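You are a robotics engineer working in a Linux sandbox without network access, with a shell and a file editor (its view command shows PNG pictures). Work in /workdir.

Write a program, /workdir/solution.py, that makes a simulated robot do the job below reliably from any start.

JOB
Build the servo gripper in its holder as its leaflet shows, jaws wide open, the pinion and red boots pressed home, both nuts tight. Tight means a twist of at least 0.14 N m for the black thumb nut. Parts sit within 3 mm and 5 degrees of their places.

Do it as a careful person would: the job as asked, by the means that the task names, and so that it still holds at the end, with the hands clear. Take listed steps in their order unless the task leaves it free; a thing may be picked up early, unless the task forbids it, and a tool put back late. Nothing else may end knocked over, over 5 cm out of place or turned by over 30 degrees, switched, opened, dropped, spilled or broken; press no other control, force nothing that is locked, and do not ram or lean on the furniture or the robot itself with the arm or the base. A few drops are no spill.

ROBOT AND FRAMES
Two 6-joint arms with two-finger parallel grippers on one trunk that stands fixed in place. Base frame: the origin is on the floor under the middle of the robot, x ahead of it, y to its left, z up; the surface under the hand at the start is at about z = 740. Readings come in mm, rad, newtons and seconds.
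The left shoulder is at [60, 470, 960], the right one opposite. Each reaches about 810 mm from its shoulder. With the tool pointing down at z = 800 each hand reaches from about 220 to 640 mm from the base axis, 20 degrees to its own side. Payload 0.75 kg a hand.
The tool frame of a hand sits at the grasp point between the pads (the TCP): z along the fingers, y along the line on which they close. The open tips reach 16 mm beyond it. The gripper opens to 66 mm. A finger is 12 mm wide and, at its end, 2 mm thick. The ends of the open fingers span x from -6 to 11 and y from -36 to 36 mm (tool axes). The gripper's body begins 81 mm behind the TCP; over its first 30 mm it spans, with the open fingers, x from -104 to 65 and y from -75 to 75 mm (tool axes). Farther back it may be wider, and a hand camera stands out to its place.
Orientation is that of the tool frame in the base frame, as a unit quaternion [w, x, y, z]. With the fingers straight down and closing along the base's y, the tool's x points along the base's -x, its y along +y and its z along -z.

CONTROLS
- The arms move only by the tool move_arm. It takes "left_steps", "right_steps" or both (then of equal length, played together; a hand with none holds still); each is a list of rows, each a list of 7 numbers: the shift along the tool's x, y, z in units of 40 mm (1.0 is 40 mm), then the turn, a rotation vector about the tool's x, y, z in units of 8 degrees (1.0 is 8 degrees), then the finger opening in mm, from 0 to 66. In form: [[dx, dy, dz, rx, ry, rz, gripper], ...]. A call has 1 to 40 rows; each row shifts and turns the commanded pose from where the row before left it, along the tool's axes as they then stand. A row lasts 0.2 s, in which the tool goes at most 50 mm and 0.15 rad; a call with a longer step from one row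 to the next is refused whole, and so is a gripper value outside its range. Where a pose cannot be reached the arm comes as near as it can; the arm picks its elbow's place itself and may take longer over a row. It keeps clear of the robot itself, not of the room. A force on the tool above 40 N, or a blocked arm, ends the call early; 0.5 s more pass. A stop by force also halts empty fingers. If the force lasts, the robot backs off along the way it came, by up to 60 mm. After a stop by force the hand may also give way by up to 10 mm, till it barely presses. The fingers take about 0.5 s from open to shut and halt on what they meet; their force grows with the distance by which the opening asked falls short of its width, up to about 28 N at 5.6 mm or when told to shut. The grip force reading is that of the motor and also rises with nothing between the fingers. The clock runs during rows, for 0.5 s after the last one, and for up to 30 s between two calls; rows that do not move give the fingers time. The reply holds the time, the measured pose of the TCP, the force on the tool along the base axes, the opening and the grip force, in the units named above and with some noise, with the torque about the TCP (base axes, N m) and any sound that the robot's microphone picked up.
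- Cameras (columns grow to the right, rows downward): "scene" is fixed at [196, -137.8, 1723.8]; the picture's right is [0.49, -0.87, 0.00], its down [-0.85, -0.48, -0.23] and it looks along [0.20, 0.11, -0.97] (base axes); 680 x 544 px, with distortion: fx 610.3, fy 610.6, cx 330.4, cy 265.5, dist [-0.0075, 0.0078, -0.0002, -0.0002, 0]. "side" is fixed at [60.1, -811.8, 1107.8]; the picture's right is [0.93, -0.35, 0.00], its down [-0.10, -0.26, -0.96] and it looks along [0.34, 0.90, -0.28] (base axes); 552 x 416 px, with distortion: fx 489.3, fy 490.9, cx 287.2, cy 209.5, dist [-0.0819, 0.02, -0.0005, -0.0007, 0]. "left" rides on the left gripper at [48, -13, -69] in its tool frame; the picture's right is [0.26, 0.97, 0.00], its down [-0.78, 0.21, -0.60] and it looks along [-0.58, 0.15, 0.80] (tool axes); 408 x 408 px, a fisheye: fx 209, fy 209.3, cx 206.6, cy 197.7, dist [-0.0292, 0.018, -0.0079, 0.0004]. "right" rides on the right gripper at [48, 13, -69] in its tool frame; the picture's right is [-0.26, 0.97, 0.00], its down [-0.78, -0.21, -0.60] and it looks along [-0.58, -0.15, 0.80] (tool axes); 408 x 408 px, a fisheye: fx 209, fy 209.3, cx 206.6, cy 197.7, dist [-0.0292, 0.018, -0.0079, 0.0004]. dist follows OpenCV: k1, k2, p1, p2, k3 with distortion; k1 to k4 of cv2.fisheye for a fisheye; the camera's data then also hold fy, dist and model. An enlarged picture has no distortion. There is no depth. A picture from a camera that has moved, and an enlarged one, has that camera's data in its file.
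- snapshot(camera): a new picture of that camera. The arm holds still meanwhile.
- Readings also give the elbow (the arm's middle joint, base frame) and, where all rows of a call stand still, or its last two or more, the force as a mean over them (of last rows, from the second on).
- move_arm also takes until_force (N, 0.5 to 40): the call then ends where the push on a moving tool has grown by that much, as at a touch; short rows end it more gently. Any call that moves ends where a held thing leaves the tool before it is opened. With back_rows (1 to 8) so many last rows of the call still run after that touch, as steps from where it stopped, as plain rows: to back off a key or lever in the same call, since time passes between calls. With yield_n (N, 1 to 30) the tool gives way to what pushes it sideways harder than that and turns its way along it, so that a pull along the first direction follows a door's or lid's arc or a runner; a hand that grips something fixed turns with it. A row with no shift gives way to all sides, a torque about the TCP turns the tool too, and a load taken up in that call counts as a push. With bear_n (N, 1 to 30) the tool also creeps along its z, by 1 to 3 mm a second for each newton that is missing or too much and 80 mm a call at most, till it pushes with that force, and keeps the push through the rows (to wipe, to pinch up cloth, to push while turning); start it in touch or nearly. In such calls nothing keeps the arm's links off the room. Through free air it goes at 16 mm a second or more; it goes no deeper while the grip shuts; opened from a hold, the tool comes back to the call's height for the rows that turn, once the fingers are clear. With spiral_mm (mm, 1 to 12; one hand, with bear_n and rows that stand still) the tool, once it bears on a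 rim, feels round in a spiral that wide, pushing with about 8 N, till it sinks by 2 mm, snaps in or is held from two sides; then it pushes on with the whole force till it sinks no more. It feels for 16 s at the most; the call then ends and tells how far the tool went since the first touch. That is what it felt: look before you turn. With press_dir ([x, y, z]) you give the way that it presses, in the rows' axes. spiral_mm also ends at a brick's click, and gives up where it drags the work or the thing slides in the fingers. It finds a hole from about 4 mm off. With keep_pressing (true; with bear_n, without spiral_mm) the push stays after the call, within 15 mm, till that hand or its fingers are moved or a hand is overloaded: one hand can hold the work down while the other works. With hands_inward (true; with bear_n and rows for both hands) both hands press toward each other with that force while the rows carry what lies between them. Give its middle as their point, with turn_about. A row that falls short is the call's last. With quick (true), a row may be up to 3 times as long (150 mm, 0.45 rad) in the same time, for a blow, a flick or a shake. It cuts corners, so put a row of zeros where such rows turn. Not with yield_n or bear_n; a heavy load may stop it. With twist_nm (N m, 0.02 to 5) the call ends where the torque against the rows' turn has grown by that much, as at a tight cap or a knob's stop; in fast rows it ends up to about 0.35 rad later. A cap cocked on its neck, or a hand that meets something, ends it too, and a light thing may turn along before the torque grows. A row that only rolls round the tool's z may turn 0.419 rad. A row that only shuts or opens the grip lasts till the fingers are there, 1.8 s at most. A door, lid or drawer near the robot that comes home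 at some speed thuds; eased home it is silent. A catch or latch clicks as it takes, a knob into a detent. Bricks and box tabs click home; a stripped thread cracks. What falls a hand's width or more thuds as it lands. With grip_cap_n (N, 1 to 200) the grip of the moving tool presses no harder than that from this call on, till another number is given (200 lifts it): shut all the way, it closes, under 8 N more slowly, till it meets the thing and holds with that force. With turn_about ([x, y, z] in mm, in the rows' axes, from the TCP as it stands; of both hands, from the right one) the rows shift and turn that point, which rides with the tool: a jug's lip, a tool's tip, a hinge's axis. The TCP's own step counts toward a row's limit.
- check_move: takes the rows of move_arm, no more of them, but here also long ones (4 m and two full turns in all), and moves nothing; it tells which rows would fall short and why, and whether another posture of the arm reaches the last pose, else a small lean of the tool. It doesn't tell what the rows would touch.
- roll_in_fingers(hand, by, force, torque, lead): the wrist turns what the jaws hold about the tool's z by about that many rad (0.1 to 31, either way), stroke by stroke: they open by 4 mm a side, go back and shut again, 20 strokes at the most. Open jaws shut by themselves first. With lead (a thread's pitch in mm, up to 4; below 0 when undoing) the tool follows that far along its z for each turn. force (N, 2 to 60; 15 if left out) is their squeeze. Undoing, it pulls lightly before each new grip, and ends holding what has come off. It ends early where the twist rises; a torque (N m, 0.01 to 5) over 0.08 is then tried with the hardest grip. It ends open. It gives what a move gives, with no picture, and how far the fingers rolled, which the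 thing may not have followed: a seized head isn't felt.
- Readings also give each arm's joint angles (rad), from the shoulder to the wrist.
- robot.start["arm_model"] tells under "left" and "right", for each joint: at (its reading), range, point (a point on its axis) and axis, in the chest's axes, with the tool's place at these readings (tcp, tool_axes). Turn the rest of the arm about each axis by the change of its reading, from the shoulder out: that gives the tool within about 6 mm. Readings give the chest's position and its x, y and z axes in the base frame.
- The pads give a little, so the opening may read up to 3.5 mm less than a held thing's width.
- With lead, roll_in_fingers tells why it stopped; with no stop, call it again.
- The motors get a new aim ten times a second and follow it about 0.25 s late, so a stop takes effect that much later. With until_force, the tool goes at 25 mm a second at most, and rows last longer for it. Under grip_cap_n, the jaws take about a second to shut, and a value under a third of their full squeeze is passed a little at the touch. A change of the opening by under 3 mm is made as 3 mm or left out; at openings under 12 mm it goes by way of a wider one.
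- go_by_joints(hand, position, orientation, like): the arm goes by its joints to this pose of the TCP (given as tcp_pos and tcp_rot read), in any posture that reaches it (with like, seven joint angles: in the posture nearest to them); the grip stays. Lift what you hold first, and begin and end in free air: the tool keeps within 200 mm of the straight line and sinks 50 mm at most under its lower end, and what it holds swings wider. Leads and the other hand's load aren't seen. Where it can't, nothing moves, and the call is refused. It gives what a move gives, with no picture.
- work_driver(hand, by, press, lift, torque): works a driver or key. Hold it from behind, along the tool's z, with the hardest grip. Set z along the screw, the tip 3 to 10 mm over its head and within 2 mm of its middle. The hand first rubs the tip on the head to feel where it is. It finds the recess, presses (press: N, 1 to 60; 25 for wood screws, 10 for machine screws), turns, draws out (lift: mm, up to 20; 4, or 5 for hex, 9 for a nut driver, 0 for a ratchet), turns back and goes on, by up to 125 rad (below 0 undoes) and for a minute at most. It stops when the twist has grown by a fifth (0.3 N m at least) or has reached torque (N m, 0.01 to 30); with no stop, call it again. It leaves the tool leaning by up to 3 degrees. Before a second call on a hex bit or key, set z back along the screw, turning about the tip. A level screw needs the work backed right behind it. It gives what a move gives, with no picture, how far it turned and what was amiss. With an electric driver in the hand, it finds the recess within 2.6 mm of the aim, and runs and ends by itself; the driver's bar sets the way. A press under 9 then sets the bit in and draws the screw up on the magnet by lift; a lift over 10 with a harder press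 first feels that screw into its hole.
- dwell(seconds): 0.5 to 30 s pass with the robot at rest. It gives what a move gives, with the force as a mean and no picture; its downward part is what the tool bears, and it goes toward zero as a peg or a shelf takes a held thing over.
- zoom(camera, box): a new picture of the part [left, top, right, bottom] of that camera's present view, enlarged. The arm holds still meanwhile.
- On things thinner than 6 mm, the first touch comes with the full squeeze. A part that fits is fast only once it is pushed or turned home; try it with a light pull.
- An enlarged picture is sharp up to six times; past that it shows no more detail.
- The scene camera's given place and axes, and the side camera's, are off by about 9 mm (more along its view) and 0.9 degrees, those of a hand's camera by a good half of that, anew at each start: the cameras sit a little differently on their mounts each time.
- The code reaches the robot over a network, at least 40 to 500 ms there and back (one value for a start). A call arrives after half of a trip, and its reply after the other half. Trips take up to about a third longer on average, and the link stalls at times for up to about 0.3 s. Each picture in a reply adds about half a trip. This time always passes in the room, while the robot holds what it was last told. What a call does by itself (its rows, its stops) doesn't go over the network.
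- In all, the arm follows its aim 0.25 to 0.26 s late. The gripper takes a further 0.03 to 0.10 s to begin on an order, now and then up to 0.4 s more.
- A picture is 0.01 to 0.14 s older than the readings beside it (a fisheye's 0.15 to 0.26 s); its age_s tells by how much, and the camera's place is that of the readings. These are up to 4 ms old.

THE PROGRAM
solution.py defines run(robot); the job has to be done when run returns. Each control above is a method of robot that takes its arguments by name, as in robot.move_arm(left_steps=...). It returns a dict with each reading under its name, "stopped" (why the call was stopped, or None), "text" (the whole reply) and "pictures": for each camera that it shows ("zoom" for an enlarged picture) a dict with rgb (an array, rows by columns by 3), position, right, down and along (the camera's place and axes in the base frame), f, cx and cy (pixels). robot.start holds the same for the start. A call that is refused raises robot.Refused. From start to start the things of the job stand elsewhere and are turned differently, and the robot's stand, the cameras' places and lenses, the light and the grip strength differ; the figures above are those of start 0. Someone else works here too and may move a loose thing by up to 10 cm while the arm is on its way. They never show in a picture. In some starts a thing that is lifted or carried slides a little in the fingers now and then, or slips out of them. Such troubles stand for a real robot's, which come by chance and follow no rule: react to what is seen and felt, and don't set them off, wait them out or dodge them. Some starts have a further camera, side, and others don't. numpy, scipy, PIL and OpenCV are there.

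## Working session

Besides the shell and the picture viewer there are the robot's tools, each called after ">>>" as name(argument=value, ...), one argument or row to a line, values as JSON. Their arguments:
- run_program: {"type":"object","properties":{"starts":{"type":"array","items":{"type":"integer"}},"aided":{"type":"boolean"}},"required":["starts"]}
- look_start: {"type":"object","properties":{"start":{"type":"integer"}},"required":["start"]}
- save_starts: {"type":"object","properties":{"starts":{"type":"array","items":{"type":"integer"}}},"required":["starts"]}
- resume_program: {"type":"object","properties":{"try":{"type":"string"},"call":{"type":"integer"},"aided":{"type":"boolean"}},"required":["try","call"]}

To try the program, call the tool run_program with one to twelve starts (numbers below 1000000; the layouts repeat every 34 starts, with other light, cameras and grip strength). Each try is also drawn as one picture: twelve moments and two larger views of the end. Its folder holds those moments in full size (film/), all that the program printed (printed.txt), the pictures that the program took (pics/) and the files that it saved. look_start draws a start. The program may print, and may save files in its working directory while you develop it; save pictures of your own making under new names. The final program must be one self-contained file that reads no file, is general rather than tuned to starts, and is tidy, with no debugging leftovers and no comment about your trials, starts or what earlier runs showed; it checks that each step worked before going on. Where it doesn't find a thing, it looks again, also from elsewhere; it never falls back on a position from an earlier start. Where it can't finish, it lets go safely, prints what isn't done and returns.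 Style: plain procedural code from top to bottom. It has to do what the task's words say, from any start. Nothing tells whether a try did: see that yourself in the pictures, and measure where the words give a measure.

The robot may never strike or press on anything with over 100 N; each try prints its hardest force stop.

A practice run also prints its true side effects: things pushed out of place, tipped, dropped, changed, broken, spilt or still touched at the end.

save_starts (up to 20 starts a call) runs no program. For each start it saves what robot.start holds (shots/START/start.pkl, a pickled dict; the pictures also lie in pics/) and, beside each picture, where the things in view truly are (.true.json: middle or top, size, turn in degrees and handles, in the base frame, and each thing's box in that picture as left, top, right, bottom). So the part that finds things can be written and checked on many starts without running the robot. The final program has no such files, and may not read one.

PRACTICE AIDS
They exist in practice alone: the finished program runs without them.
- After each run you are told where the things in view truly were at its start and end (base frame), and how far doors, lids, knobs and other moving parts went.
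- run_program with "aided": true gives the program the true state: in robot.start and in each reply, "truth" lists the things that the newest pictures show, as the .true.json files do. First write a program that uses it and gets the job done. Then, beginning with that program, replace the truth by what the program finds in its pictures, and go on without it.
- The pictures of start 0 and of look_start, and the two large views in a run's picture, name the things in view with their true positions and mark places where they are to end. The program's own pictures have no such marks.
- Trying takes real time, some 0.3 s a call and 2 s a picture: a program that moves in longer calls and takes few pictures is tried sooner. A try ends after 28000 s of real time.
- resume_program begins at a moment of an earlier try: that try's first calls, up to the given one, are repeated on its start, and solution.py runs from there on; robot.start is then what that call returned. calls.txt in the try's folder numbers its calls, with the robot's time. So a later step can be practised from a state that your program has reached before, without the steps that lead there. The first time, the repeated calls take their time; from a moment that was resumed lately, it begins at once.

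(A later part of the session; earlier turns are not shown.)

```bash
cd /workdir; awk '$1>=372' runs/056_start509/log.txt | grep -vE " (refine|sink|settle|aim) " | cut -c1-260 | head -36; ls runs/056_start509/dbg | awk '$1>="0374" && $1<"0400"' | tr '\n' ' '; ls runs/056_start508/dbg | awk '$1>="0112" && $1<"0200"' | tr '\n' ' '; awk '$1>=124 && $1<=260' runs/056_start508/log.txt | grep -vE " (refine|sink|settle|aim) " | cut -c1-160 | head -70
```

```text
372 671 part rack True [-0.3 0.1 0. 0. 0. -0. ]
372 671 fixtures 692.0 [array([203., -43.])]
372 671 later boot (59, -155) 1.6
372 671 plan rack part 0.0 seat 0.6 direct 0.6 best 0.6 left build at [0. 0. 26.] z [-0.5 0. -0.87] x [-0.87 0. 0.5 ] None
373 682 TRAVEL SHORT None (array([-1.19, -6.61, 13.43]), array([-0.02, -0. , 0. ]))
374 682 PICK FAILED rack [([541.0, 29.0, 814.0], -91.0, 0, [789.0, 839.0]), ([298.0, -193.0, 765.0], 90.0, 0, [740.0, 790.0])]
378 689 candidates rack [('0.38', array([300., -206.])), ('0.21', array([317., -169.])), ('0.00', array([218., -71.]))]
379 689 examine rack True [('0.80', array([309.8, -171.2, 779. , 31.3, -38.9, 72.2])), ('0.80', array([300.2, -213.6, 789.6, -104.9, -42.3, -22.8])), ('0.78', array([293.9, -222.2, 754.1, -84.4, 54.2, 52.8]))]
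380 689 examine rack True [('0.87', array([309.4, -207.7, 779.8, -109. , 111.4, 61. ])), ('0.73', array([295.5, -217.3, 771.1, -42.6, -104.6, -98.1])), ('0.73', array([300.6, -213.4, 796.2, -71.6, -70.1, -67.1]))]
384 710 cross rack 2 [('1.31', array([310.1, -208.3, 782.6, -111.5, 112.7, 58. ])), ('1.24', array([297.2, -211.2, 783.7, -68.5, -104.9, -65.6])), ('1.13', array([299.8, -210.9, 800.9, -71.7, -70.8, -68.6]))] [([541.0, 29.0, 814.0], -91.0, 0, [789.0, 839.0]), 
384 710 candidates rack [('0.50', array([296., -57.])), ('0.47', array([295., -107.])), ('0.41', array([292., -206.])), ('0.31', array([452., 263.]))]
386 718 examine rack False [('0.82', array([302.1, -30.8, 738.6, 0. , -0. , 89.5])), ('0.46', array([282. , -80.6, 738.1, -0.4, 0.3, -90.4])), ('0.30', array([297.2, -31.3, 738.7, 0. , 0. , 132.2]))]
387 718 examine rack False [('0.62', array([301.6, -77.5, 738.2, 0.4, -0.4, 89.4])), ('0.41', array([281.7, -127. , 738.7, -0. , 0. , -90.5])), ('0.26', array([296.9, -91.8, 738.6, 0. , 0. , 149.3]))]
388 718 examine rack False [('0.74', array([301. , -180.6, 738.7, 0.1, 0.4, 89.2])), ('0.40', array([268.4, -230.2, 738.7, -0. , -0. , -90.5])), ('0.37', array([299.6, -179. , 738.7, -0.1, -0. , 118.3]))]
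389 725 TRAVEL SHORT None (array([1.32, -1.62, 16.16]), array([-0.02, -0.02, -0. ]))
390 725 candidates rack [('0.24', array([653., 93.])), ('0.06', array([640., -76.]))]
391 725 examine rack True [('0.86', array([707.3, 89.8, 752.5, -38.9, -38.8, 84.2])), ('0.85', array([648.2, 78.8, 777. , -53.7, 12.2, -144.7])), ('0.80', array([659.3, 57.6, 767.6, -42.7, 23.7, -114.8]))]
395 738 cross rack 2 [('1.48', array([707.4, 87.6, 754.6, -40.5, -41.9, 83.4])), ('1.24', array([649.1, 79.1, 780.4, -58.8, 11. , -145.4])), ('1.23', array([663.6, 90.7, 778.3, -53.7, -92.4, -90.9]))] [([541.0, 29.0, 814.0], -91.0, 0, [789.0, 839.0]), ([298.0,
397 744 candidates rack [('0.13', array([542., 223.])), ('0.00', array([440., 90.]))]
398 744 examine rack True [('0.78', array([554.3, 265.3, 759.6, -63.7, -80.3, 77.5])), ('0.74', array([549.9, 264.2, 778.6, -89.2, -112.4, 48.1])), ('0.74', array([533.1, 260.5, 738.5, 1.4, 1.3, 102.9]))]
402 757 cross rack 2 [('0.94', array([544.5, 265.7, 772. , -63.1, -79.5, 78. ])), ('0.91', array([535.5, 263. , 797.9, -89.2, -111.1, 48. ])), ('0.85', array([516.6, 259.9, 758.2, 1.7, 2. , 103. ]))] [([541.0, 29.0, 814.0], -91.0, 0, [789.0, 839.0]), ([298.0, 
405 767 candidates rack [('0.00', array([441., -10.])), ('0.00', array([440., -58.]))]
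408 775 candidates rack [('0.39', array([265., 134.])), ('0.14', array([306., 18.]))]
409 775 examine rack True [('0.90', array([253.3, 131.1, 788.2, 3.7, 164.5, 26.5])), ('0.77', array([250.7, 120.8, 739.1, -0.3, 0.3, -90.2])), ('0.71', array([266.6, 147.4, 756. , 52.7, 74.2, -143. ]))]
410 775 examine rack True [('0.96', array([286.5, -48.5, 782.2, -62.3, 137.7, 46.8])), ('0.95', array([285.6, -36.3, 788.6, -88. , 139.2, 14.4])), ('0.74', array([271.2, -16.4, 786.4, -69.9, -80.6, -92.8]))]
412 793 TRAVEL SHORT None (array([0.82, 2.53, 13.08]), array([0.03, -0.01, -0.01]))
415 797 cross rack 2 [('1.07', array([286.8, -37.7, 787.4, -88.7, 138.8, 14.6])), ('1.06', array([288.6, -49.7, 781.9, -63.6, 138. , 47.9])), ('1.03', array([294.6, -29.2, 789.1, 110.9, -136. , 1.1]))] [([541.0, 29.0, 814.0], -91.0, 0, [789.0, 839.0]), ([298.0
417 803 candidates rack [('0.55', array([285., -52.])), ('0.28', array([257., -96.]))]
418 803 examine rack True [('1.00', array([289. , -61.5, 783.2, 96.2, -96.6, 45.6])), ('0.87', array([301.7, -82.7, 744.7, -81.4, 62.9, 80.7])), ('0.84', array([289.9, -94. , 747.2, -45.6, 67.7, 94.3]))]
422 816 cross rack 2 [('1.58', array([288.8, -64.7, 782.4, 98.7, -96.6, 45. ])), ('1.41', array([303.8, -83.4, 743.2, -83.2, 61.2, 80. ])), ('1.27', array([266.9, -17.1, 800.8, 62.9, -82.5, 80.9]))] [([541.0, 29.0, 814.0], -91.0, 0, [789.0, 839.0]), ([298.0, -
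422 816 fixtures 692.0 [array([203., -43.])]
422 816 later boot (59, -155) 1.6
425 824 candidates rack [('0.37', array([299., -198.])), ('0.20', array([317., -169.])), ('0.00', array([263., -124.]))]
426 824 examine rack True [('0.83', array([303. , -164.1, 794.5, 68.3, -70.3, 69.7])), ('0.79', array([310. , -170.4, 779.9, 32.6, -40.2, 71.3])), ('0.76', array([301.4, -207.5, 784.9, -110. , -81.9, -17.5]))]
427 824 examine rack True [('0.86', array([309.4, -207.7, 779.8, -109. , 111.5, 60.9])), ('0.72', array([300.6, -213.4, 795.9, -71.2, -69.6, -67.5])), ('0.72', array([295.6, -217.3, 771.3, -43. , -104.2, -97.8]))]
431 846 cross rack 2 [('1.29', array([310.3, -209.4, 783.3, -109.3, 112.5, 59.3])), ('1.25', array([296.5, -210.7, 784. , -68.9, -104.5, -65.6])), ('1.16', array([300. , -214.2, 800.2, -70. , -67.8, -70.5]))] [([541.0, 29.0, 814.0], -91.0, 0, [789.0, 839.0]), 
0374_144_refine.jpg 0378_145_refine.jpg 0379_146_examine_rack_0.80.jpg 0380_147_examine_rack_0.87.jpg 0384_148_cross_rack_1.31.jpg 0384_149_cross_rack_1.31.jpg 0384_150_cross_rack_1.31.jpg 0386_151_examine_rack_0.82.jpg 0387_152_examine_rack_0.62.jpg 0388_153_examine_rack_0.74.jpg 0391_154_examine_rack_0.86.jpg 0395_155_cross_rack_1.48.jpg 0395_156_cross_rack_1.48.jpg 0395_157_cross_rack_1.48.jpg 0398_158_examine_rack_0.78.jpg 0117_058_refine.jpg 0118_059_refine.jpg 0119_060_examine_servo_1.03.jpg 0120_061_examine_servo_1.04.jpg 0124_062_cross_servo_2.20.jpg 0124_063_cross_servo_2.20.jpg 0124_064_cross_servo_2.20.jpg 0126_065_refine.jpg 0131_066_refine.jpg 0134_067_in_hand.jpg 0137_068_in_hand.jpg 0145_069_refine.jpg 0149_070_refine.jpg 0150_071_refine.jpg 0151_072_refine.jpg 0153_073_refine.jpg 0158_074_refine.jpg 0161_075_in_hand.jpg 0164_076_in_hand.jpg 0165_077_refine.jpg 0167_078_in_hand.jpg 0168_079_refine.jpg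 0178_080_peek_peck.jpg 0179_081_in_hand.jpg 0180_082_refine.jpg 0189_083_peek_let_go.jpg 0190_084_refine.jpg 0191_085_built.jpg 0195_086_refine.jpg 0196_087_refine.jpg 0198_088_refine.jpg 124 251 cross servo 2 [('2.20', array([476.6, 79.9, 772.7, 24.3, 39.4, 93. ])), ('2.02', array([473.7, 80.3, 760.9, -76.1, 61.2, -63.3])), ('1.83', array([477.7
124 251 quarters servo ['2.14', '0.78', '0.66', '0.70']
124 251 fixtures 624.0 [array([189., -90.])]
124 251 later servo (10, -6) 0.1
124 251 later plate (49, 110) 0.0
124 251 later rack (63, -113) 0.0
124 251 plan servo part 0.1 seat 2.1 direct inf best 8.3 left build at [0. 0. 34.] z [-0. -0.71 -0.71] x [-0. 0.71 -0.71] (1, array([320., 45., 738., 0., 0., -3
126 260 part servo False [-0.6 -0.8 -0.1 -1.6 1.8 -0.5]
131 265 part servo False [-0.2 -0.1 -0.1 -0.1 -0.4 -0.1]
132 267 gripped 38.9 40 [([494.0, 88.0, 790.0], -80.0, 43, [764.0, 816.0])]
132 267 slip [-0.8 -0.1 -0.8 0.8 -1.4 0.1]
134 269 in hand found 0.56 n 226 [-0.1 -0. 0.2 -0.1 -0.6 -0.4]
137 277 in hand found 0.59 n 238 [0.1 0. 2. 0. -2. 0.2]
142 283 opened [-0.1 -0.3 0.1] [-1. 2. -3.]
145 285 part servo True [0.4 -0.4 0. 0. 0. 1. ]
150 292 part servo True [-0.4 -0.6 0. 0. 0. -0.1]
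151 292 part boot True [0.1 0.3 -0. 0. 0. 0.1]
151 292 fixtures 624.0 [array([189., -91.])]
151 292 later plate (49, 110) 0.0
151 292 later rack (63, -113) 0.0
151 292 plan servo part 0.0 seat 2.1 direct 2.1 best 2.1 left build at [0. 0. 31.] z [0. 0.09 -1. ] x [-0. 1. 0.09] None
152 302 TRAVEL SHORT None (array([0.28, -5.25, 11.51]), array([-0.03, -0.01, 0. ]))
153 302 part servo True [0.8 0.7 0. 0. 0. -0.1]
158 307 part servo True [-0.2 0.2 0. 0. 0. -0.1]
159 308 gripped 38.9 40 [([326.0, 47.0, 761.0], 151.0, 0, [740.0, 782.0])]
159 308 slip [-1. -1.4 -1. -0.5 -0.1 0.3]
161 310 in hand found 0.57 n 207 [-0.3 -0. -0.8 -0.3 -0.4 0.3]
164 316 in hand found 0.53 n 225 [-0.2 -0.1 5.1 0.7 1.8 -0. ]
167 318 in hand found 0.48 n 224 [-0. 0.1 -0.1 0.2 0. 0.1]
175 325 peck (0, 0) 3.5 [-0.8 -1.1 -0.8 -0.1 0.1 0.2] [-8. 9. 3.]
176 326 peck (0, 0) 6.0 [-0.9 -1. -3.2 -0.2 0.1 0.1] [-3. 2. 3.]
177 331 peck (0, 0) None [0.6 0.7 -8.2 -0. 0.1 -0. ] [5. -5. 1.]
179 331 in hand found 0.45 n 182 [-0. -0. -0.1 -0.3 -1.6 -0.2]
181 333 slid [-0.6 -0.8 10.4 -1.8 0. -0. ] [-7. 6. 3.]
182 334 slid [0.1 -0.6 5.5 -1.7 0.1 -0.1] [-4. 5. 3.]
183 335 slid [0.1 -0.6 0.7 -1.8 0.1 -0.1] [-6. 6. 5.]
184 336 slid [0.2 -0.1 0.4 -1.6 0.1 -0.2] [-6. 7. 8.]
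186 338 opened [-0.1 0.1 -0.3] [-2. 3. -2.]
191 341 built servo left found 0.58 n 247 [-0.2 0.1 0.6 -0.8 0.7 -0.2]
192 343 STEP servo [([486.0, 84.0, 769.0], 90.0, 0, [748.0, 790.0])] [([486.0, 94.0, 778.0], -90.0, 0, [744.0, 813.0])]
192 343 CHECKPOINT done servo cpu 85
196 349 part boot True [0.2 -0.1 0. 0. 0. -0. ]
196 349 fixtures 624.0 [array([189., -91.])]
196 349 plan plate part 0.0 seat 0.9 direct 1.0 best 1.0 left build at [21. 0. 7.] z [0. 0. -1.] x [1. 0. 0.] None
197 359 TRAVEL SHORT None (array([0.48, -4.36, 11.74]), array([-0.02, -0.02, 0. ]))
198 359 part plate True [0.1 0.9 0. 0. 0. 0.1]
203 365 part plate True [-0.2 -0.1 0. 0. 0. -0.1]
204 367 gripped 48.2 49.2 [([534.0, 206.0, 746.0], -176.0, 0, [740.0, 752.0])]
204 367 slip [-0.8 -0.2 -1.2 0.3 0.1 -0. ]
206 369 in hand found 0.60 n 1076 [1. 0.2 -0.1 0.9 -0. -0. ]
209 375 in hand found 0.62 n 1076 [0. -0.2 0.1 -0.4 0.1 -0.1]
212 377 in hand found 0.61 n 1076 [0. -0. -0.1 -0. -0. -0. ]
224 388 peck (0, 0) 3.5 [1.7 1.8 -0.6 -0.1 -0.6 -0.2] [-11. 10. 6.]
225 389 peck (0, 0) 6.0 [1.7 1.9 -0.9 -0.1 -0.6 -0.1] [-8. 8. 9.]
226 394 peck (0, 0) None [1.3 1.7 -1.6 -0.5 -0.3 0.1] [-11. 9. 3.]
230 396 in hand found 0.61 n 1079 [-0.1 0. -0.2 -0.1 -2.4 0.1]
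241 406 peck (0, 0) 3.5 [-0.4 -0.7 -2. 0.6 -0.1 0.3] [-1. 2. 4.]
242 407 peck (0, 0) 6.0 [-1. -1.4 -7.3 0.2 0.1 0.3] [-10. 10. 1.]
244 407 in hand found 0.61 n 1079 [0. 0. 0. -0.1 0. -0. ]
246 409 slid [-0.2 -0.6 13.1 0.4 0.2 0. ] [-5. 4. 2.]
247 410 slid [0.7 0. 6. 0.5 0.1 -0.1] [-3. 2. 3.]
248 411 slid [0.4 0.6 2.5 0.4 0.1 -0.1] [-3. 4. 8.]
249 412 slid [0.4 0.8 2.2 0.2 0.1 -0.1] [-15. 14. 12.]
251 414 opened [-0.6 0.6 -0.1] [1. -0. 0.]
256 417 built plate left found 0.68 n 606 [0.1 0.1 2.9 0.2 4.4 0. ]
259 423 built plate left found 0.67 n 823 [0.4 -0.2 2.3 0.5 4.6 0.4]
```

```bash
cd /workdir && ls && wc -l src/*.py && cat src/i_survey.py
```

```text
__pycache__
base.py
build.py
dev0.py
dev_solution.py
devlib.py
drv_full.py
e1.py
e2.py
e3.py
e4.py
e5.py
e6.py
ed.py
exp_boot.py
exp_drag.py
exp_go.py
exp_nut.py
fake.py
final.py
final_039.py
final_054.py
fm.py
kin0.py
lay.py
lay2.py
lg.sh
lib0.py
lint.py
meas.py
mont.py
pic.py
pics
plot.py
pm.py
rec.py
rect.py
replay.py
runs
shots
show.py
solution.py
src
src_026
src_027
src_028
src_029
src_031
src_033
src_034
src_035
src_037
src_039
src_045
src_049
src_050
src_052
src_054
src_055
src_056
start0
stat1.py
stress.py
t1.py
t10.py
t100.py
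t101.py
t102.py
t103.py
t104.py
t105.py
t106.py
t107.py
t108.py
t109.py
t11.py
t110.py
t111.py
t112.py
t113.py
t12.py
t13.py
t14.py
t15.py
t16.py
t17.py
t18.py
t19.py
t2.py
t20.py
t21.py
t22.py
t23.py
t24.py
t25.py
t26.py
t27.py
t28.py
t29.py
t3.py
t30.py
t31.py
t32.py
t33.py
t4.py
t40.py
t41.py
t42.py
t43.py
t44.py
t45.py
t46.py
t47.py
t48.py
t49.py
t5.py
t50.py
t51.py
t52.py
t53.py
t54.py
t55.py
t56.py
t57.py
t58.py
t59.py
t6.py
t60.py
t61.py
t62.py
t63.py
t64.py
t65.py
t66.py
t67.py
t68.py
t69.py
t7.py
t70.py
t71.py
t72.py
t73.py
t74.py
t75.py
t76.py
t77.py
t78.py
t79.py
t8.py
t80.py
t81.py
t82.py
t83.py
t84.py
t85.py
t86.py
t87.py
t88.py
t89.py
t9.py
t90.py
t91.py
t92.py
t93.py
t94.py
t95.py
t96.py
t97.py
t98.py
t99.py
v
zm.py
    98 src/a_geometry.py
   111 src/b_shapes.py
   135 src/c_models.py
   196 src/d_vision.py
    65 src/e_arm.py
   228 src/f_calibration.py
   295 src/g_motion.py
   331 src/h_planning.py
   512 src/i_survey.py
   281 src/j_handling.py
   388 src/k_steps.py
   165 src/l_nuts.py
   142 src/m_run.py
  2947 total
# ---------------------------------------------------------------------------
# Finding things on the table by their colours and outlines
# ---------------------------------------------------------------------------

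# Logarithms of red over green, blue over green and brightness, each against the green mat's.
TONES = {"mat": (0, 0, 0), "shade": (0, 0, -0.45), "board": (-0.35, -0.12, -0.35), "tape": (0.3, -0.62, 0.05),
         "blue": (-0.28, 0.66, -0.5), "yellow": (0.35, -1.1, -0.05), "orange": (0.65, -0.52, -0.33),
         "red": (1.2, 0, -0.55), "black": (0.08, 0.04, -1.1), "dark": (0.13, 0.1, -0.55),
         "grey": (0.15, 0.12, -0.1), "white": (0.17, 0.08, 0.35)}
MAT = ["mat", "shade"]
COLOURS = {"holder": ["white", "grey", "dark", "black"], "servo": ["black", "dark"], "plate": ["blue"],
           "pinion": ["orange"], "rack": ["white", "grey"], "cover": ["yellow", "tape"], "nut": ["black", "dark"],
           "boot": ["red"]}

# The part of the table that the hands reach (from and to x, from and to y), and the step of its map.
REACHED = (200, 800, -420, 420)
MAP_STEP = 2.0

# The share of a kind's edges that a picture has to show; a nut's knurled rim is not in its shape.
EDGES_NEEDED = {kind: 0.33 for kind in SHAPES} | {"nut": 0.22}

# The kinds whose ends only a close look tells apart.
ENDS_ALIKE = ("servo", "boot")

# Views of the holder that show up an arm's offsets: lean, swing and roll of the tool in degrees, and distance.
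CALIBRATION_VIEWS = [(10, 0, 0, 125), (20, 35, 60, 105), (40, 20, 140, 115), (15, -20, 20, 90),
                     (25, -35, -65, 110), (35, -10, -140, 90)]


def viewing_pose(work, arm, target, lean, swing, roll, distance):
    """A pose in free air with the target ahead of the fingers; it leans as much more as the reach needs."""
    heading = np.arctan2(*(target - arm["shoulder"])[1::-1])
    for more in range(0, 60, 5):
        pose = tool_along(heading + swing * DEG * (1 - more / 80), (lean + more) * DEG) @ turn_z(roll * DEG)
        pose = shift(target) @ pose @ shift(15, 0, -distance)
        pose = lifted(pose, max(0.0, travel_height(work) + 12 - lowest_point(arm, pose)))
        if posture_cost(arm, pose) < 3:
            return pose
    return None


def go_and_look(work, target, swing, distance):
    """Bring the nearer hand to where it sees the target. Gives its camera, or None."""
    for arm in sorted(work["arms"].values(), key=lambda arm: np.linalg.norm(target - arm["shoulder"])):
        for lean in (25, 5):
            pose = viewing_pose(work, arm, target, lean, swing, 0, distance)
            if pose is not None:
                make_room(work, arm)
                travel(work, arm, pose, WIDE_OPEN)
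                return arm["hand"]
    return None


def pocket_shade(fit):
    """How much darker the empty housing shows where its pocket is thought to be than at its other end."""
    points = [[x, y, 32.7] for x in (15, 19, 23, 27) for y in (-6, -2, 2, 6)]
    pixels = [project(fit["view"], apply(fit["seen"] @ turn_z(angle), points)) for angle in (0, np.pi)]
    pocket, other_end = sample(fit["view"]["rgb"].mean(axis=2), np.array(pixels)).mean(axis=1)
    return (other_end - pocket) / (other_end + pocket + 1)


def calibrate(work, arm):
    """Learn the offsets of an arm's joints and camera. Tells whether enough views were good.

    These close views also settle which way round the housing stands.
    """
    make_room(work, arm)
    fits, fingers = [], False
    for angles in CALIBRATION_VIEWS:
        pose = viewing_pose(work, arm, apply(holder_pose(work), [0, 0, 35]), *angles)
        if pose is None:
            continue
        travel(work, arm, pose, WIDE_OPEN)
        fingers = fingers or look_at_fingers(work, arm)
        fits.append(look_at_housing(work, arm["hand"]))
    fits = [fit for fit in fits if fit["good"]]
    note("pocket", np.array([pocket_shade(fit) for fit in fits]))  #D
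    note("calibrated", arm["hand"], len(fits), known(work, arm["hand"] + " base"), known(work, "holder"), known(work, arm["hand"] + " joints") / DEG, six(from_six(known(work, arm["hand"]))))  #D
    if not fingers or len(fits) < 4:
        return False
    if np.median([pocket_shade(fit) for fit in fits]) < 0:
        work["estimate"][UNKNOWNS["holder"]] += [0, 0, 0, np.pi]
    arm["looseness"] = np.clip(arm["looseness"] * np.sqrt(np.mean([fit["surprise"] for fit in fits[1:]]) / 3), 0.7, 5)
    note("looseness", arm["looseness"])  #D
    return True


def mark_colours(view):
    """Give each pixel of a view the name of the nearest tone.

    Warm or cold light trades red against blue, so the mat is told by its green against both together.
    """
    rgb = view["rgb"] + 4
    red, green, blue = np.moveaxis(rgb, 2, 0)
    pale_green = (green ** 2 > 1.2 * red * blue) & (green > 0.98 * np.maximum(red, blue)) & (blue > 0.65 * green)
    on_mat = pale_green & (green > 60)
    mat = np.median(rgb[on_mat], axis=0) if on_mat.mean() > 0.02 else rgb.mean() * np.array([0.93, 1.12, 0.96])
    logs = np.log(rgb / mat)
    tones = np.dstack([logs[..., 0] - logs[..., 1], logs[..., 2] - logs[..., 1], logs.mean(axis=2)])
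    distances = [np.sum(((tones - tone) * [1, 1, 0.35]) ** 2, axis=2) for tone in TONES.values()]
    view["colours"] = np.argmin(distances, axis=0)
    return view


def grown(mask, size):
    return cv2.dilate(np.uint8(mask), np.ones((size, size)))


def opened(mask, size):
    """The mask without what is narrower than so many pixels."""
    return cv2.morphologyEx(np.uint8(mask), cv2.MORPH_OPEN, np.ones((size, size)))


def coloured(view, names):
    return np.isin(view["colours"], [list(TONES).index(name) for name in names])


def without(view, mask):
    """The view with bare mat in place of what the mask covers."""
    return dict(view, colours=np.where(mask, list(TONES).index("mat"), view["colours"]))


def on_level(view, camera, pixel, height):
    """The point of the room at that height which a pixel shows."""
    ray = camera[:3, :3] @ [*((pixel - view["centre"]) / view["f"]), 1]
    return camera[:3, 3] + ray * (height - camera[2, 3]) / ray[2]


def paint(image, view, bodies, corner=(0, 0), scale=1.0):
    """Fill the outlines of bodies that are given in the camera's frame."""
    for shape, pose in bodies:
        for corners in shape["pieces"]:
            pixels = np.clip((project(view, apply(pose, corners)) - corner) * scale, -3000, 3000)
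            cv2.fillConvexPoly(image, cv2.convexHull(np.round(pixels * 16).astype(np.int32)), 1, shift=4)
    return image


def covered_by(work, view, bodies, grow=0):
    """The pixels of a view that bodies of the room cover, and so many more all round."""
    mask = paint(np.zeros(view["rgb"].shape[:2], np.uint8), view, placed(inverse(true_camera(work, view)), bodies))
    return grown(mask, 2 * grow + 1) > 0


def colour_weigher(work, view, part):
    """A boot has few edges, so a fit of one counts only as far as it covers the red in the view. See locate."""
    if part["kind"] != "boot":
        return None
    eye, red = true_camera(work, view), coloured(mark_colours(view), COLOURS["boot"])
    other = covered_by(work, view, [body for body in obstacles(work, but=part) if body[0] is SHAPES["boot"]], 5)
    in_sight = ~covered_by(work, view, placed(eye, hand_screens(work, view, load=False)), 3)

    def weigh(bodies):
        own = covered_by(work, view, placed(eye, bodies))
        match = np.sum(own & red & in_sight) / max(np.sum((own | red & ~other) & in_sight), 1)
        return min(1.0, match / 0.9) ** 4
    return weigh


def shapes_of(kind):
    return [SHAPES["holder"], SHAPES["housing"]] if kind == "holder" else [SHAPES[kind]]


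def bodies_of(kind, pose):
    return [(shape, pose) for shape in shapes_of(kind)]


def scan(work, view, kind, poses, radius, grain):
    """Slide each pose by up to radius mm to where its outline is full of the kind's colour and stands free.

    The poses share one middle. Gives pairs of score and pose, the best first.
    """
    camera, middle = true_camera(work, view), middle_of(kind, poses[0])
    to_camera = inverse(camera)
    seen = apply(to_camera, middle)
    if seen[2] < 40:
        return []
    scale = seen[2] / view["f"] / grain
    size = max(np.linalg.norm(shape["corners"] - centre_of(kind), axis=1).max() for shape in shapes_of(kind))
    half, span = int((size * 1.2 + 6) / grain), int(radius / grain)
    grid = np.dstack(np.meshgrid(*[np.arange(-half - span, half + span + 1) / scale] * 2)) + project(view, seen)
    inside = np.all((grid >= 0) & (grid < view["size"]), axis=2)
    own, other = (sample(mask.astype(np.float32), grid) * inside
                  for mask in (coloured(view, COLOURS[kind]), ~coloured(view, MAT)))
    if own.sum() * grain ** 2 < 100:
        return []
    around, matches = (0.7 * own + 0.3 * other).astype(np.float32), []
    for pose in poses:
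        mask = paint(np.zeros((2 * half + 1,) * 2, np.float32), view, bodies_of(kind, to_camera @ pose),
                     project(view, seen) - half / scale, scale)
        ring = cv2.dilate(mask, np.ones((int(10 / grain) | 1,) * 2)) - mask
        score = (cv2.matchTemplate(own.astype(np.float32), mask / (mask.sum() + 1), cv2.TM_CCORR)
                 - cv2.matchTemplate(around, ring / (ring.sum() + 1), cv2.TM_CCORR))
        _, best, _, place = cv2.minMaxLoc(score)
        target = on_level(view, camera, project(view, seen) + (np.array(place) - span) / scale, middle[2])
        matches.append((best, shift(target - middle) @ pose))
    return sorted(matches, key=lambda match: -match[0])


def candidates(work, view, kind, centre, radius):
    """The likeliest places of a kind within the radius of the centre, short of the leaflet with its pictures."""
    matches, count = [], int(np.ceil(radius / 55))
    for offset in itertools.product((np.arange(count) - (count - 1) / 2) * 110, repeat=2):
        if np.hypot(*offset) < radius + 40 and centre[0] + offset[0] < work["leaflet"] + 40:
            poses = lying_at(work, kind, centre[:2] + offset, RESTS[kind][:1], 15)
            matches += scan(work, view, kind, poses, 80, 2.0)[:1]
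    chosen = []
    for score, pose in sorted(matches, key=lambda match: -match[0]):
        middle = middle_of(kind, pose)
        in_range = np.hypot(*(middle - centre)[:2]) < radius and middle[0] < work["leaflet"]
        if in_range and all(np.linalg.norm(middle - other) > 20 for _, other in chosen):
            chosen.append((score, middle))
    note("candidates", kind, [("%.2f" % s, p[:2].round()) for s, p in chosen[:4]])  #D
    return [middle for score, middle in chosen[:3] if score > max(0.12, chosen[0][0] - 0.25)]


def any_side_down(kind):
    """Turns that put each side of a part, and each direction in between, downward."""
    turns = []
    for tilt in np.arange(0, 181, 15 if SYMMETRY[kind] > 2 else 22.5) * DEG:
        count = 1 if SYMMETRY[kind] > 2 or np.sin(tilt) < 0.1 else 4 * int(1.3 + 3 * np.sin(tilt)) // SYMMETRY[kind]
        turns += [turn_y(tilt) @ turn_z(2 * np.pi * k / count / SYMMETRY[kind]) for k in range(count)]
    return turns


def marks_seen(view, bodies, screens):
    """How much of the marks on the bodies a view shows; that tells their ends apart."""
    edges = seen_edges(view, [(dict(shape, edges=shape["marks"], rounds=[]), pose) for shape, pose in bodies], screens)
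    return match_edges(view, *edge_pixels(view, edges), 1.5)[1].mean() if len(edges) > 5 else 0.0


def close_view(work, camera, kind, middles):
    """An enlarged picture that holds a thing of that kind at any of these places, and the camera's pose for it."""
    reach = np.linalg.norm(SHAPES[kind]["high"] - SHAPES[kind]["low"]) / 2 + 22
    around = reach * np.vstack([np.eye(3), -np.eye(3)])
    view = take_view(work, camera, np.vstack([middle + around for middle in middles]), 0)
    return dict(view, eye=true_camera(work, view), screens=hand_screens(work, view))


def fit_guess(view, kind, guess, bodies, starts=None):
    """Refine a guess of a thing's pose by a view, and add to its score how well it fits."""
    to_camera, pivot = inverse(view["eye"]), shift(middle_of(kind, guess["pose"]))
    own, screens = bodies_of(kind, to_camera @ guess["pose"]), view["screens"] + placed(to_camera, bodies)
    if starts:
        starts = [about(to_camera, start) for start in starts]
        fit = locate(view, own, to_camera @ pivot, guess["doubt"], screens, starts, 4.0, 2)
    else:
        fit = fit_edges(view, own, to_camera @ pivot, guess["doubt"], screens)
    score = (fit["found"] + 0.4 * marks_seen(view, placed(fit["motion"], own), screens)) * min(1.0, fit["count"] / 40)
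    return {"pose": about(pivot, from_six(fit["six"])) @ guess["pose"], "score": guess["score"] + score,
            "doubt": np.linalg.inv(np.linalg.inv(guess["doubt"]) + fit["information"]) + spread(1.0, 1.5)}


def fit_matches(view, kind, matches, most, degrees):
    """Guesses of a thing's pose, from so many of the best matches that are turned differently."""
    guesses, tried = [], []
    for score, pose in sorted(matches, key=lambda match: -match[0] - 0.05 * (np.abs(match[1][2, :3]).max() > 0.99)):
        if len(tried) < most and all(np.linalg.norm(apart(kind, pose, other)[3:]) > 25 * DEG for other in tried):
            tried.append(pose)
            guess = {"pose": pose, "doubt": spread([2.5, 2.5, 1.5], degrees), "score": score}
            guesses.append(fit_guess(view, kind, guess, []))
    return guesses


def near_holder(work, point):
    """Whether a thing that is seen at this point may lie up on the housing."""
    return np.linalg.norm((point - holder_pose(work)[:3, 3])[:2]) < 120


def examine(work, camera, kind, middle, tumbled):
    """Look closely at what may be a thing of that kind. Gives guesses of its pose, the best first.

    One that has not tumbled lies on the table as it came.
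    """
    make_room(work, work["arms"].get(camera))
    view = mark_colours(close_view(work, camera, kind, [middle]))
    matches = scan(work, view, kind, lying_at(work, kind, middle, RESTS[kind][:1], 7.5), 24 if tumbled else 14, 0.8)
    guesses = fit_matches(view, kind, matches, 5, [0.3, 0.3, 5])
    if tumbled:
        poses = lying_at(work, kind, middle, any_side_down(kind), 15)
        matches = scan(work, view, kind, poses, 24, 1.2)
        if near_holder(work, middle):
            rise_by = shift((view["eye"][:3, 3] - middle) * 55 / (view["eye"][2, 3] - middle[2]))
            matches += scan(work, view, kind, [rise_by @ pose for pose in poses], 24, 1.2)
        guesses += fit_matches(view, kind, matches, 36, 10)
    guesses.sort(key=lambda guess: -guess["score"])
    note("examine", kind, tumbled, [("%.2f" % g["score"], six(g["pose"])) for g in guesses[:3]])  #D
    if guesses: sketch(view, "examine %s %.2f" % (kind, guesses[0]["score"]), [(shape, inverse(view["eye"]) @ guesses[0]["pose"]) for shape in shapes_of(kind)])  #D
    return [dict(guess, view=view) for guess in guesses]


def best_quarter_turn(kind, pose, views, bodies):
    """A part may look much the same from its other end or side, so each quarter turn of its pose has its say."""
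    trials = []
    for quarter in range(4):
        turned = about(shift(middle_of(kind, pose)), turn_z(quarter * np.pi / 2)) @ pose
        trial = {"pose": turned, "doubt": spread(1.5, 3), "score": 0.1 * (quarter == 0)}
        for view in views:
            trial = fit_guess(view, kind, trial, bodies)
        trials.append(trial)
    note("quarters", kind, ["%.2f" % trial["score"] for trial in trials])  #D
    best = max(trials, key=lambda trial: trial["score"])
    return pose if best is trials[0] else best["pose"]


def is_its_twin(work, part, pose):
    """Whether what is seen at a pose is the other part of that kind."""
    middle = middle_of(part["kind"], pose)
    return any(shape is SHAPES[part["kind"]] and np.linalg.norm(middle_of(part["kind"], other) - middle) < 11
               for shape, other in obstacles(work, but=part, fixtures=False))


def cross_examine(work, part, guesses, tumbled):
    """Choose among guesses of a part's pose and find its height, by two views of a hand. Gives the pose, or None."""
    kind, bodies = part["kind"], obstacles(work, but=part, fixtures=False)
    first, middle = guesses[0]["view"], middle_of(kind, guesses[0]["pose"])
    ray = (first["eye"][:3, 3] - middle) / (first["eye"][2, 3] - middle[2])
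    top = travel_height(work) + 10 if tumbled and near_holder(work, middle) else table_height(work) + 20 + 20 * tumbled
    ends = [middle + ray * (height - middle[2]) for height in (table_height(work), top)]
    views = []
    for swing in (-40, 40):
        camera = go_and_look(work, np.mean(ends, axis=0), swing, 105)
        views += [close_view(work, camera, kind, ends)] if camera else []
    results = []
    for guess in guesses[:12]:
        low = resting(work, kind, guess["pose"])[2, 3] - guess["pose"][2, 3]
        heights = np.arange(low, top - middle_of(kind, guess["pose"])[2], 6) if tumbled else [low]
        along = np.concatenate([ray, np.zeros(3)]) * (40 if tumbled else 1)
        trials = []
        for order in itertools.permutations(views):
            trial = dict(guess, doubt=guess["doubt"] + np.outer(along, along))
            for view in order:
                starts = [shift(ray * height) for height in heights] if view is order[0] else None
                trial = fit_guess(view, kind, trial, bodies, starts)
            trials.append(trial)
        for trial in trials:
            sunk = resting(work, kind, trial["pose"])[2, 3] - trial["pose"][2, 3]
            trial["score"] -= 0.15 * max(sunk - 2.5, 0) + 9 * is_its_twin(work, part, trial["pose"])
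        results.append(max(trials, key=lambda trial: trial["score"]))
    results.sort(key=lambda result: -result["score"])
    note("cross", kind, len(views), [("%.2f" % g["score"], six(g["pose"])) for g in results[:3]], truth(kind))  #D
    for view in [first] + views: sketch(view, "cross %s %.2f" % (kind, results[0]["score"]), [(SHAPES[kind], inverse(view["eye"]) @ results[0]["pose"])])  #D
    if DEV["sketch"]: pickle.dump((dict(work, robot=None), part, guesses, views, tumbled), open("dbg/cross_%d.pkl" % DEV["n"], "wb")) if tumbled else None  #D
    if results[0]["score"] < 0.7 + 0.65 * len(views):
        return None
    return best_quarter_turn(kind, results[0]["pose"], [*views, first], bodies)


def search(work, view, part, centre, radius, tumbled):
    """The pose of a missing part within the radius of the centre, or None."""
    kind = part["kind"]
    places = [examine(work, view["camera"], kind, middle, tumbled)
              for middle in candidates(work, view, kind, centre, radius)]
    places = [[guess for guess in guesses if not is_its_twin(work, part, guess["pose"])] for guesses in places]
    places = [guesses for guesses in places if guesses and guesses[0]["score"] >= (0.5 if tumbled else 1.2)]
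    if not places:
        return None
    guesses = max(places, key=lambda guesses: guesses[0]["score"])
    pose = cross_examine(work, part, guesses, tumbled) if tumbled or kind in ENDS_ALIKE else guesses[0]["pose"]
    flat = None if pose is None else laid_flat(work, kind, pose)
    return pose if flat is None else flat


def look_at_part(work, camera, part, mm, degrees):
    """Find a loose part about where it is thought to lie. Gives how far it was from there, or None."""
    kind, flat = part["kind"], laid_flat(work, part["kind"], part["pose"])
    pose = part["pose"] if flat is None else flat
    view = take_view(work, camera, apply(pose, SHAPES[kind]["corners"]), 4 + 2 * mm)
    middle = shift(middle_of(kind, pose))
    others = obstacles(work, but=part, fixtures=False)
    screens = hand_screens(work, view) + placed(inverse(true_camera(work, view)), others)
    doubt = spread(min(mm, 2.5), min(degrees, 5)) if flat is None else spread([mm, mm, 0.8], [0.3, 0.3, degrees])
    fit = refine(work, view, [(SHAPES[kind], inverse(middle) @ pose)],
                 lambda estimate: inverse(true_camera(work, view, estimate)) @ middle,
                 doubt, screens, EDGES_NEEDED[kind])
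    if not fit["good"]:
        return None
    eye = true_camera(work, view)
    seen = eye @ fit["seen"]
    if flat is not None:
        seen = shift(on_level(view, eye, project(view, fit["seen"][:3, 3]), middle[2, 3])) @ turn_z(yaw_of(seen))
    note("part", kind, flat is not None, six(inverse(middle) @ seen))  #D
    part["pose"] = seen @ inverse(middle) @ pose
    return np.linalg.norm(to_six(inverse(middle) @ seen) * [1, 1, 1, 20, 20, 20])


def overview(work):
    """The scene camera's whole view, with the arms out of it."""
    make_room(work)
    return mark_colours(take_view(work, "scene"))


def find_holder(work):
    """Tells whether the holder with its housing was found."""
    view = overview(work)
    for middle in candidates(work, view, "holder", np.array([520, 0, 0]), 320):
        for guess in examine(work, "scene", "holder", middle, False)[:1]:
            if guess["score"] > 1.0:
                work["estimate"][UNKNOWNS["holder"]] = [*guess["pose"][:2, 3], TABLE_HEIGHT, yaw_of(guess["pose"])]
                if look_at_housing(work, "scene")["good"]:
                    return True
    return False


def solid_body(corners):
    corners = np.asarray(corners, float)
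    return make_shape([{"corners": corners, "edges": segment(corners[0], corners[1])}]), np.eye(4)


def from_above(work, view, names):
    """For a grid over the table: where a view shows these colours."""
    x0, x1, y0, y1 = REACHED
    x, y = np.meshgrid(np.arange(x0, x1, MAP_STEP), np.arange(y0, y1, MAP_STEP), indexing="ij")
    pixels = project(view, apply(inverse(true_camera(work, view)), np.dstack([x, y, 0 * x + table_height(work)])))
    inside = np.all((pixels >= 0) & (pixels < view["size"]), axis=2)
    return inside & (sample(coloured(view, names).astype(np.float32), pixels) > 0.5)


def leaflet_foot(work, view):
    """How far ahead the leaflet stands on the table, behind the holder."""
    sheet = opened(from_above(work, view, ["white"]), 14)
    x = REACHED[0] + MAP_STEP * np.nonzero(sheet)[0]
    x = x[x > known(work, "holder")[0] + 90]
    return np.percentile(x, 1) if len(x) > 300 else np.inf


def map_table(work, view):
    """From a view without the kit: the free mat, and what else stands there as rough solids."""
    (x0, _, y0, y1), table = REACHED, table_height(work)
    shown, mat, yellow, white = (from_above(work, view, names) for names in (TONES, MAT, ["yellow", "tape"], ["white"]))
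    tape = grown(yellow, 3) > opened(~mat, 9)
    taken = opened(~(mat | tape) | ~shown, 3)
    work["mat room"] = cv2.distanceTransform(np.pad(1 - taken, 1), cv2.DIST_L2, 5)[1:-1, 1:-1] * MAP_STEP
    top = cv2.convexHull(np.argwhere(work["mat room"] > 12)[:, ::-1].astype(np.int32))
    taken *= cv2.fillConvexPoly(np.zeros_like(taken), top, 1)
    work["fixtures"] = []
    for contour in cv2.findContours(taken, cv2.RETR_EXTERNAL, cv2.CHAIN_APPROX_NONE)[0]:
        blob = cv2.drawContours(np.zeros_like(taken), [contour], -1, 1, -1)
        width = 2 * MAP_STEP * cv2.distanceTransform(blob, cv2.DIST_L2, 5).max()
        is_label = width < 32 and white[blob > 0].mean() > 0.3 and blob.sum() * MAP_STEP ** 2 > 2.5 * width ** 2
        if width > 10 and not is_label and white[blob > 0].sum() * MAP_STEP ** 2 < 8000:
            polygon = cv2.boxPoints(cv2.minAreaRect(contour))[:, ::-1] * MAP_STEP + [x0, y0]
            work["fixtures"].append(solid_body(raised(polygon, table, table + min(85, 1.6 * width))))
    if work["leaflet"] < np.inf:
        profile = ((0, 0), (90, 0), (90, 280))
        corners = [[work["leaflet"] + back, y, table + up] for y in (y0, y1) for back, up in profile]
        work["fixtures"].append(solid_body(corners))
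    if DEV["sketch"]: cv2.imwrite("dbg/map_%d.png" % DEV["n"], np.uint8(np.dstack([taken * 255, np.minimum(work["mat room"] * 4, 255), white * 255]))[::-1, ::-1])  #D
    note("fixtures", work["leaflet"], [((s["low"] + s["high"])[:2] / 2 - known(work, "holder")[:2]).round() for s, _ in work["fixtures"] if s["high"][1] > known(work, "holder")[1] - 225])  #D


def mat_room(work, x, y):
    """How far a place is from the mat's edge and from things that are not of the kit."""
    row, column = int((x - REACHED[0]) / MAP_STEP), int((y - REACHED[2]) / MAP_STEP)
    rows, columns = work["mat room"].shape
    return work["mat room"][row, column] if 0 <= row < rows and 0 <= column < columns else 0.0


def changes(picture, before):
    """Where a picture differs from an earlier one of the same camera."""
    ratio = np.log((picture + 12) / (before + 12))
    differs = np.abs(ratio - np.median(ratio, axis=(0, 1))).max(axis=2) > 0.14
    return grown(opened(differs, 3), 3) > 0


def last_seen(part):
    return part["last"] if part["pose"] is None else part["pose"]


def lose(part):
    """The part is not where it was thought to be, and may lie any way up."""
    part.update(state="loose", pose=None, last=last_seen(part))


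def find_part(work, view, changed, part):
    """The pose of a missing part: where the table has changed, else anywhere on it, else from the hands."""
    kind, centre = part["kind"], holder_pose(work)[:3, 3]
    known_bodies, pose = obstacles(work, fixtures=False), None
    if part["last"] is not None:
        alike = [body for body in known_bodies
                 if any(body[0] is SHAPES[other] for other in HOLDS if COLOURS[other] == COLOURS[kind])]
        likely = changed | covered_by(work, view, bodies_of(kind, part["last"]), 5)
        likely &= ~covered_by(work, view, alike, 1)
        pose = search(work, without(view, ~likely), part, centre, 380, True)
    if pose is None:
        pose = search(work, without(view, covered_by(work, view, known_bodies, 2)), part, centre, 380, False)
    for offset in ((90, 0), (0, 120), (0, -120), (-150, 90), (-150, -110)):
        place = centre + [*offset, 0]
        camera = go_and_look(work, place, 0, 170) if pose is None else None
        if camera:
            near = mark_colours(take_view(work, camera))
            hidden = known_bodies + placed(true_camera(work, near), hand_screens(work, near))
            pose = search(work, without(near, covered_by(work, near, hidden, 3)), part, place, 150, True)
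    return pose


def survey(work):
    """Look the table over, and find each loose part that is not where it was. Gives the scene camera's picture."""
    view = overview(work)
    look_at_housing(work, "scene")
    work["leaflet"] = leaflet_foot(work, view)
    changed = changes(view["rgb"], view["rgb"] if work["before"] is None else work["before"])
    loose = [part for part in work["parts"] if part["state"] == "loose"]
    for part in loose:
        if part["pose"] is not None:
            disturbed = changed[covered_by(work, view, bodies_of(part["kind"], part["pose"]))].mean() > 0.15
            if disturbed and look_at_part(work, "scene", part, 1.5, 2) is None:
                lose(part)
    for part in loose:
        if part["pose"] is None:
            part["pose"] = find_part(work, view, changed, part)
    map_table(work, without(view, covered_by(work, view, obstacles(work, fixtures=False), 2)))
    return view["rgb"]
```

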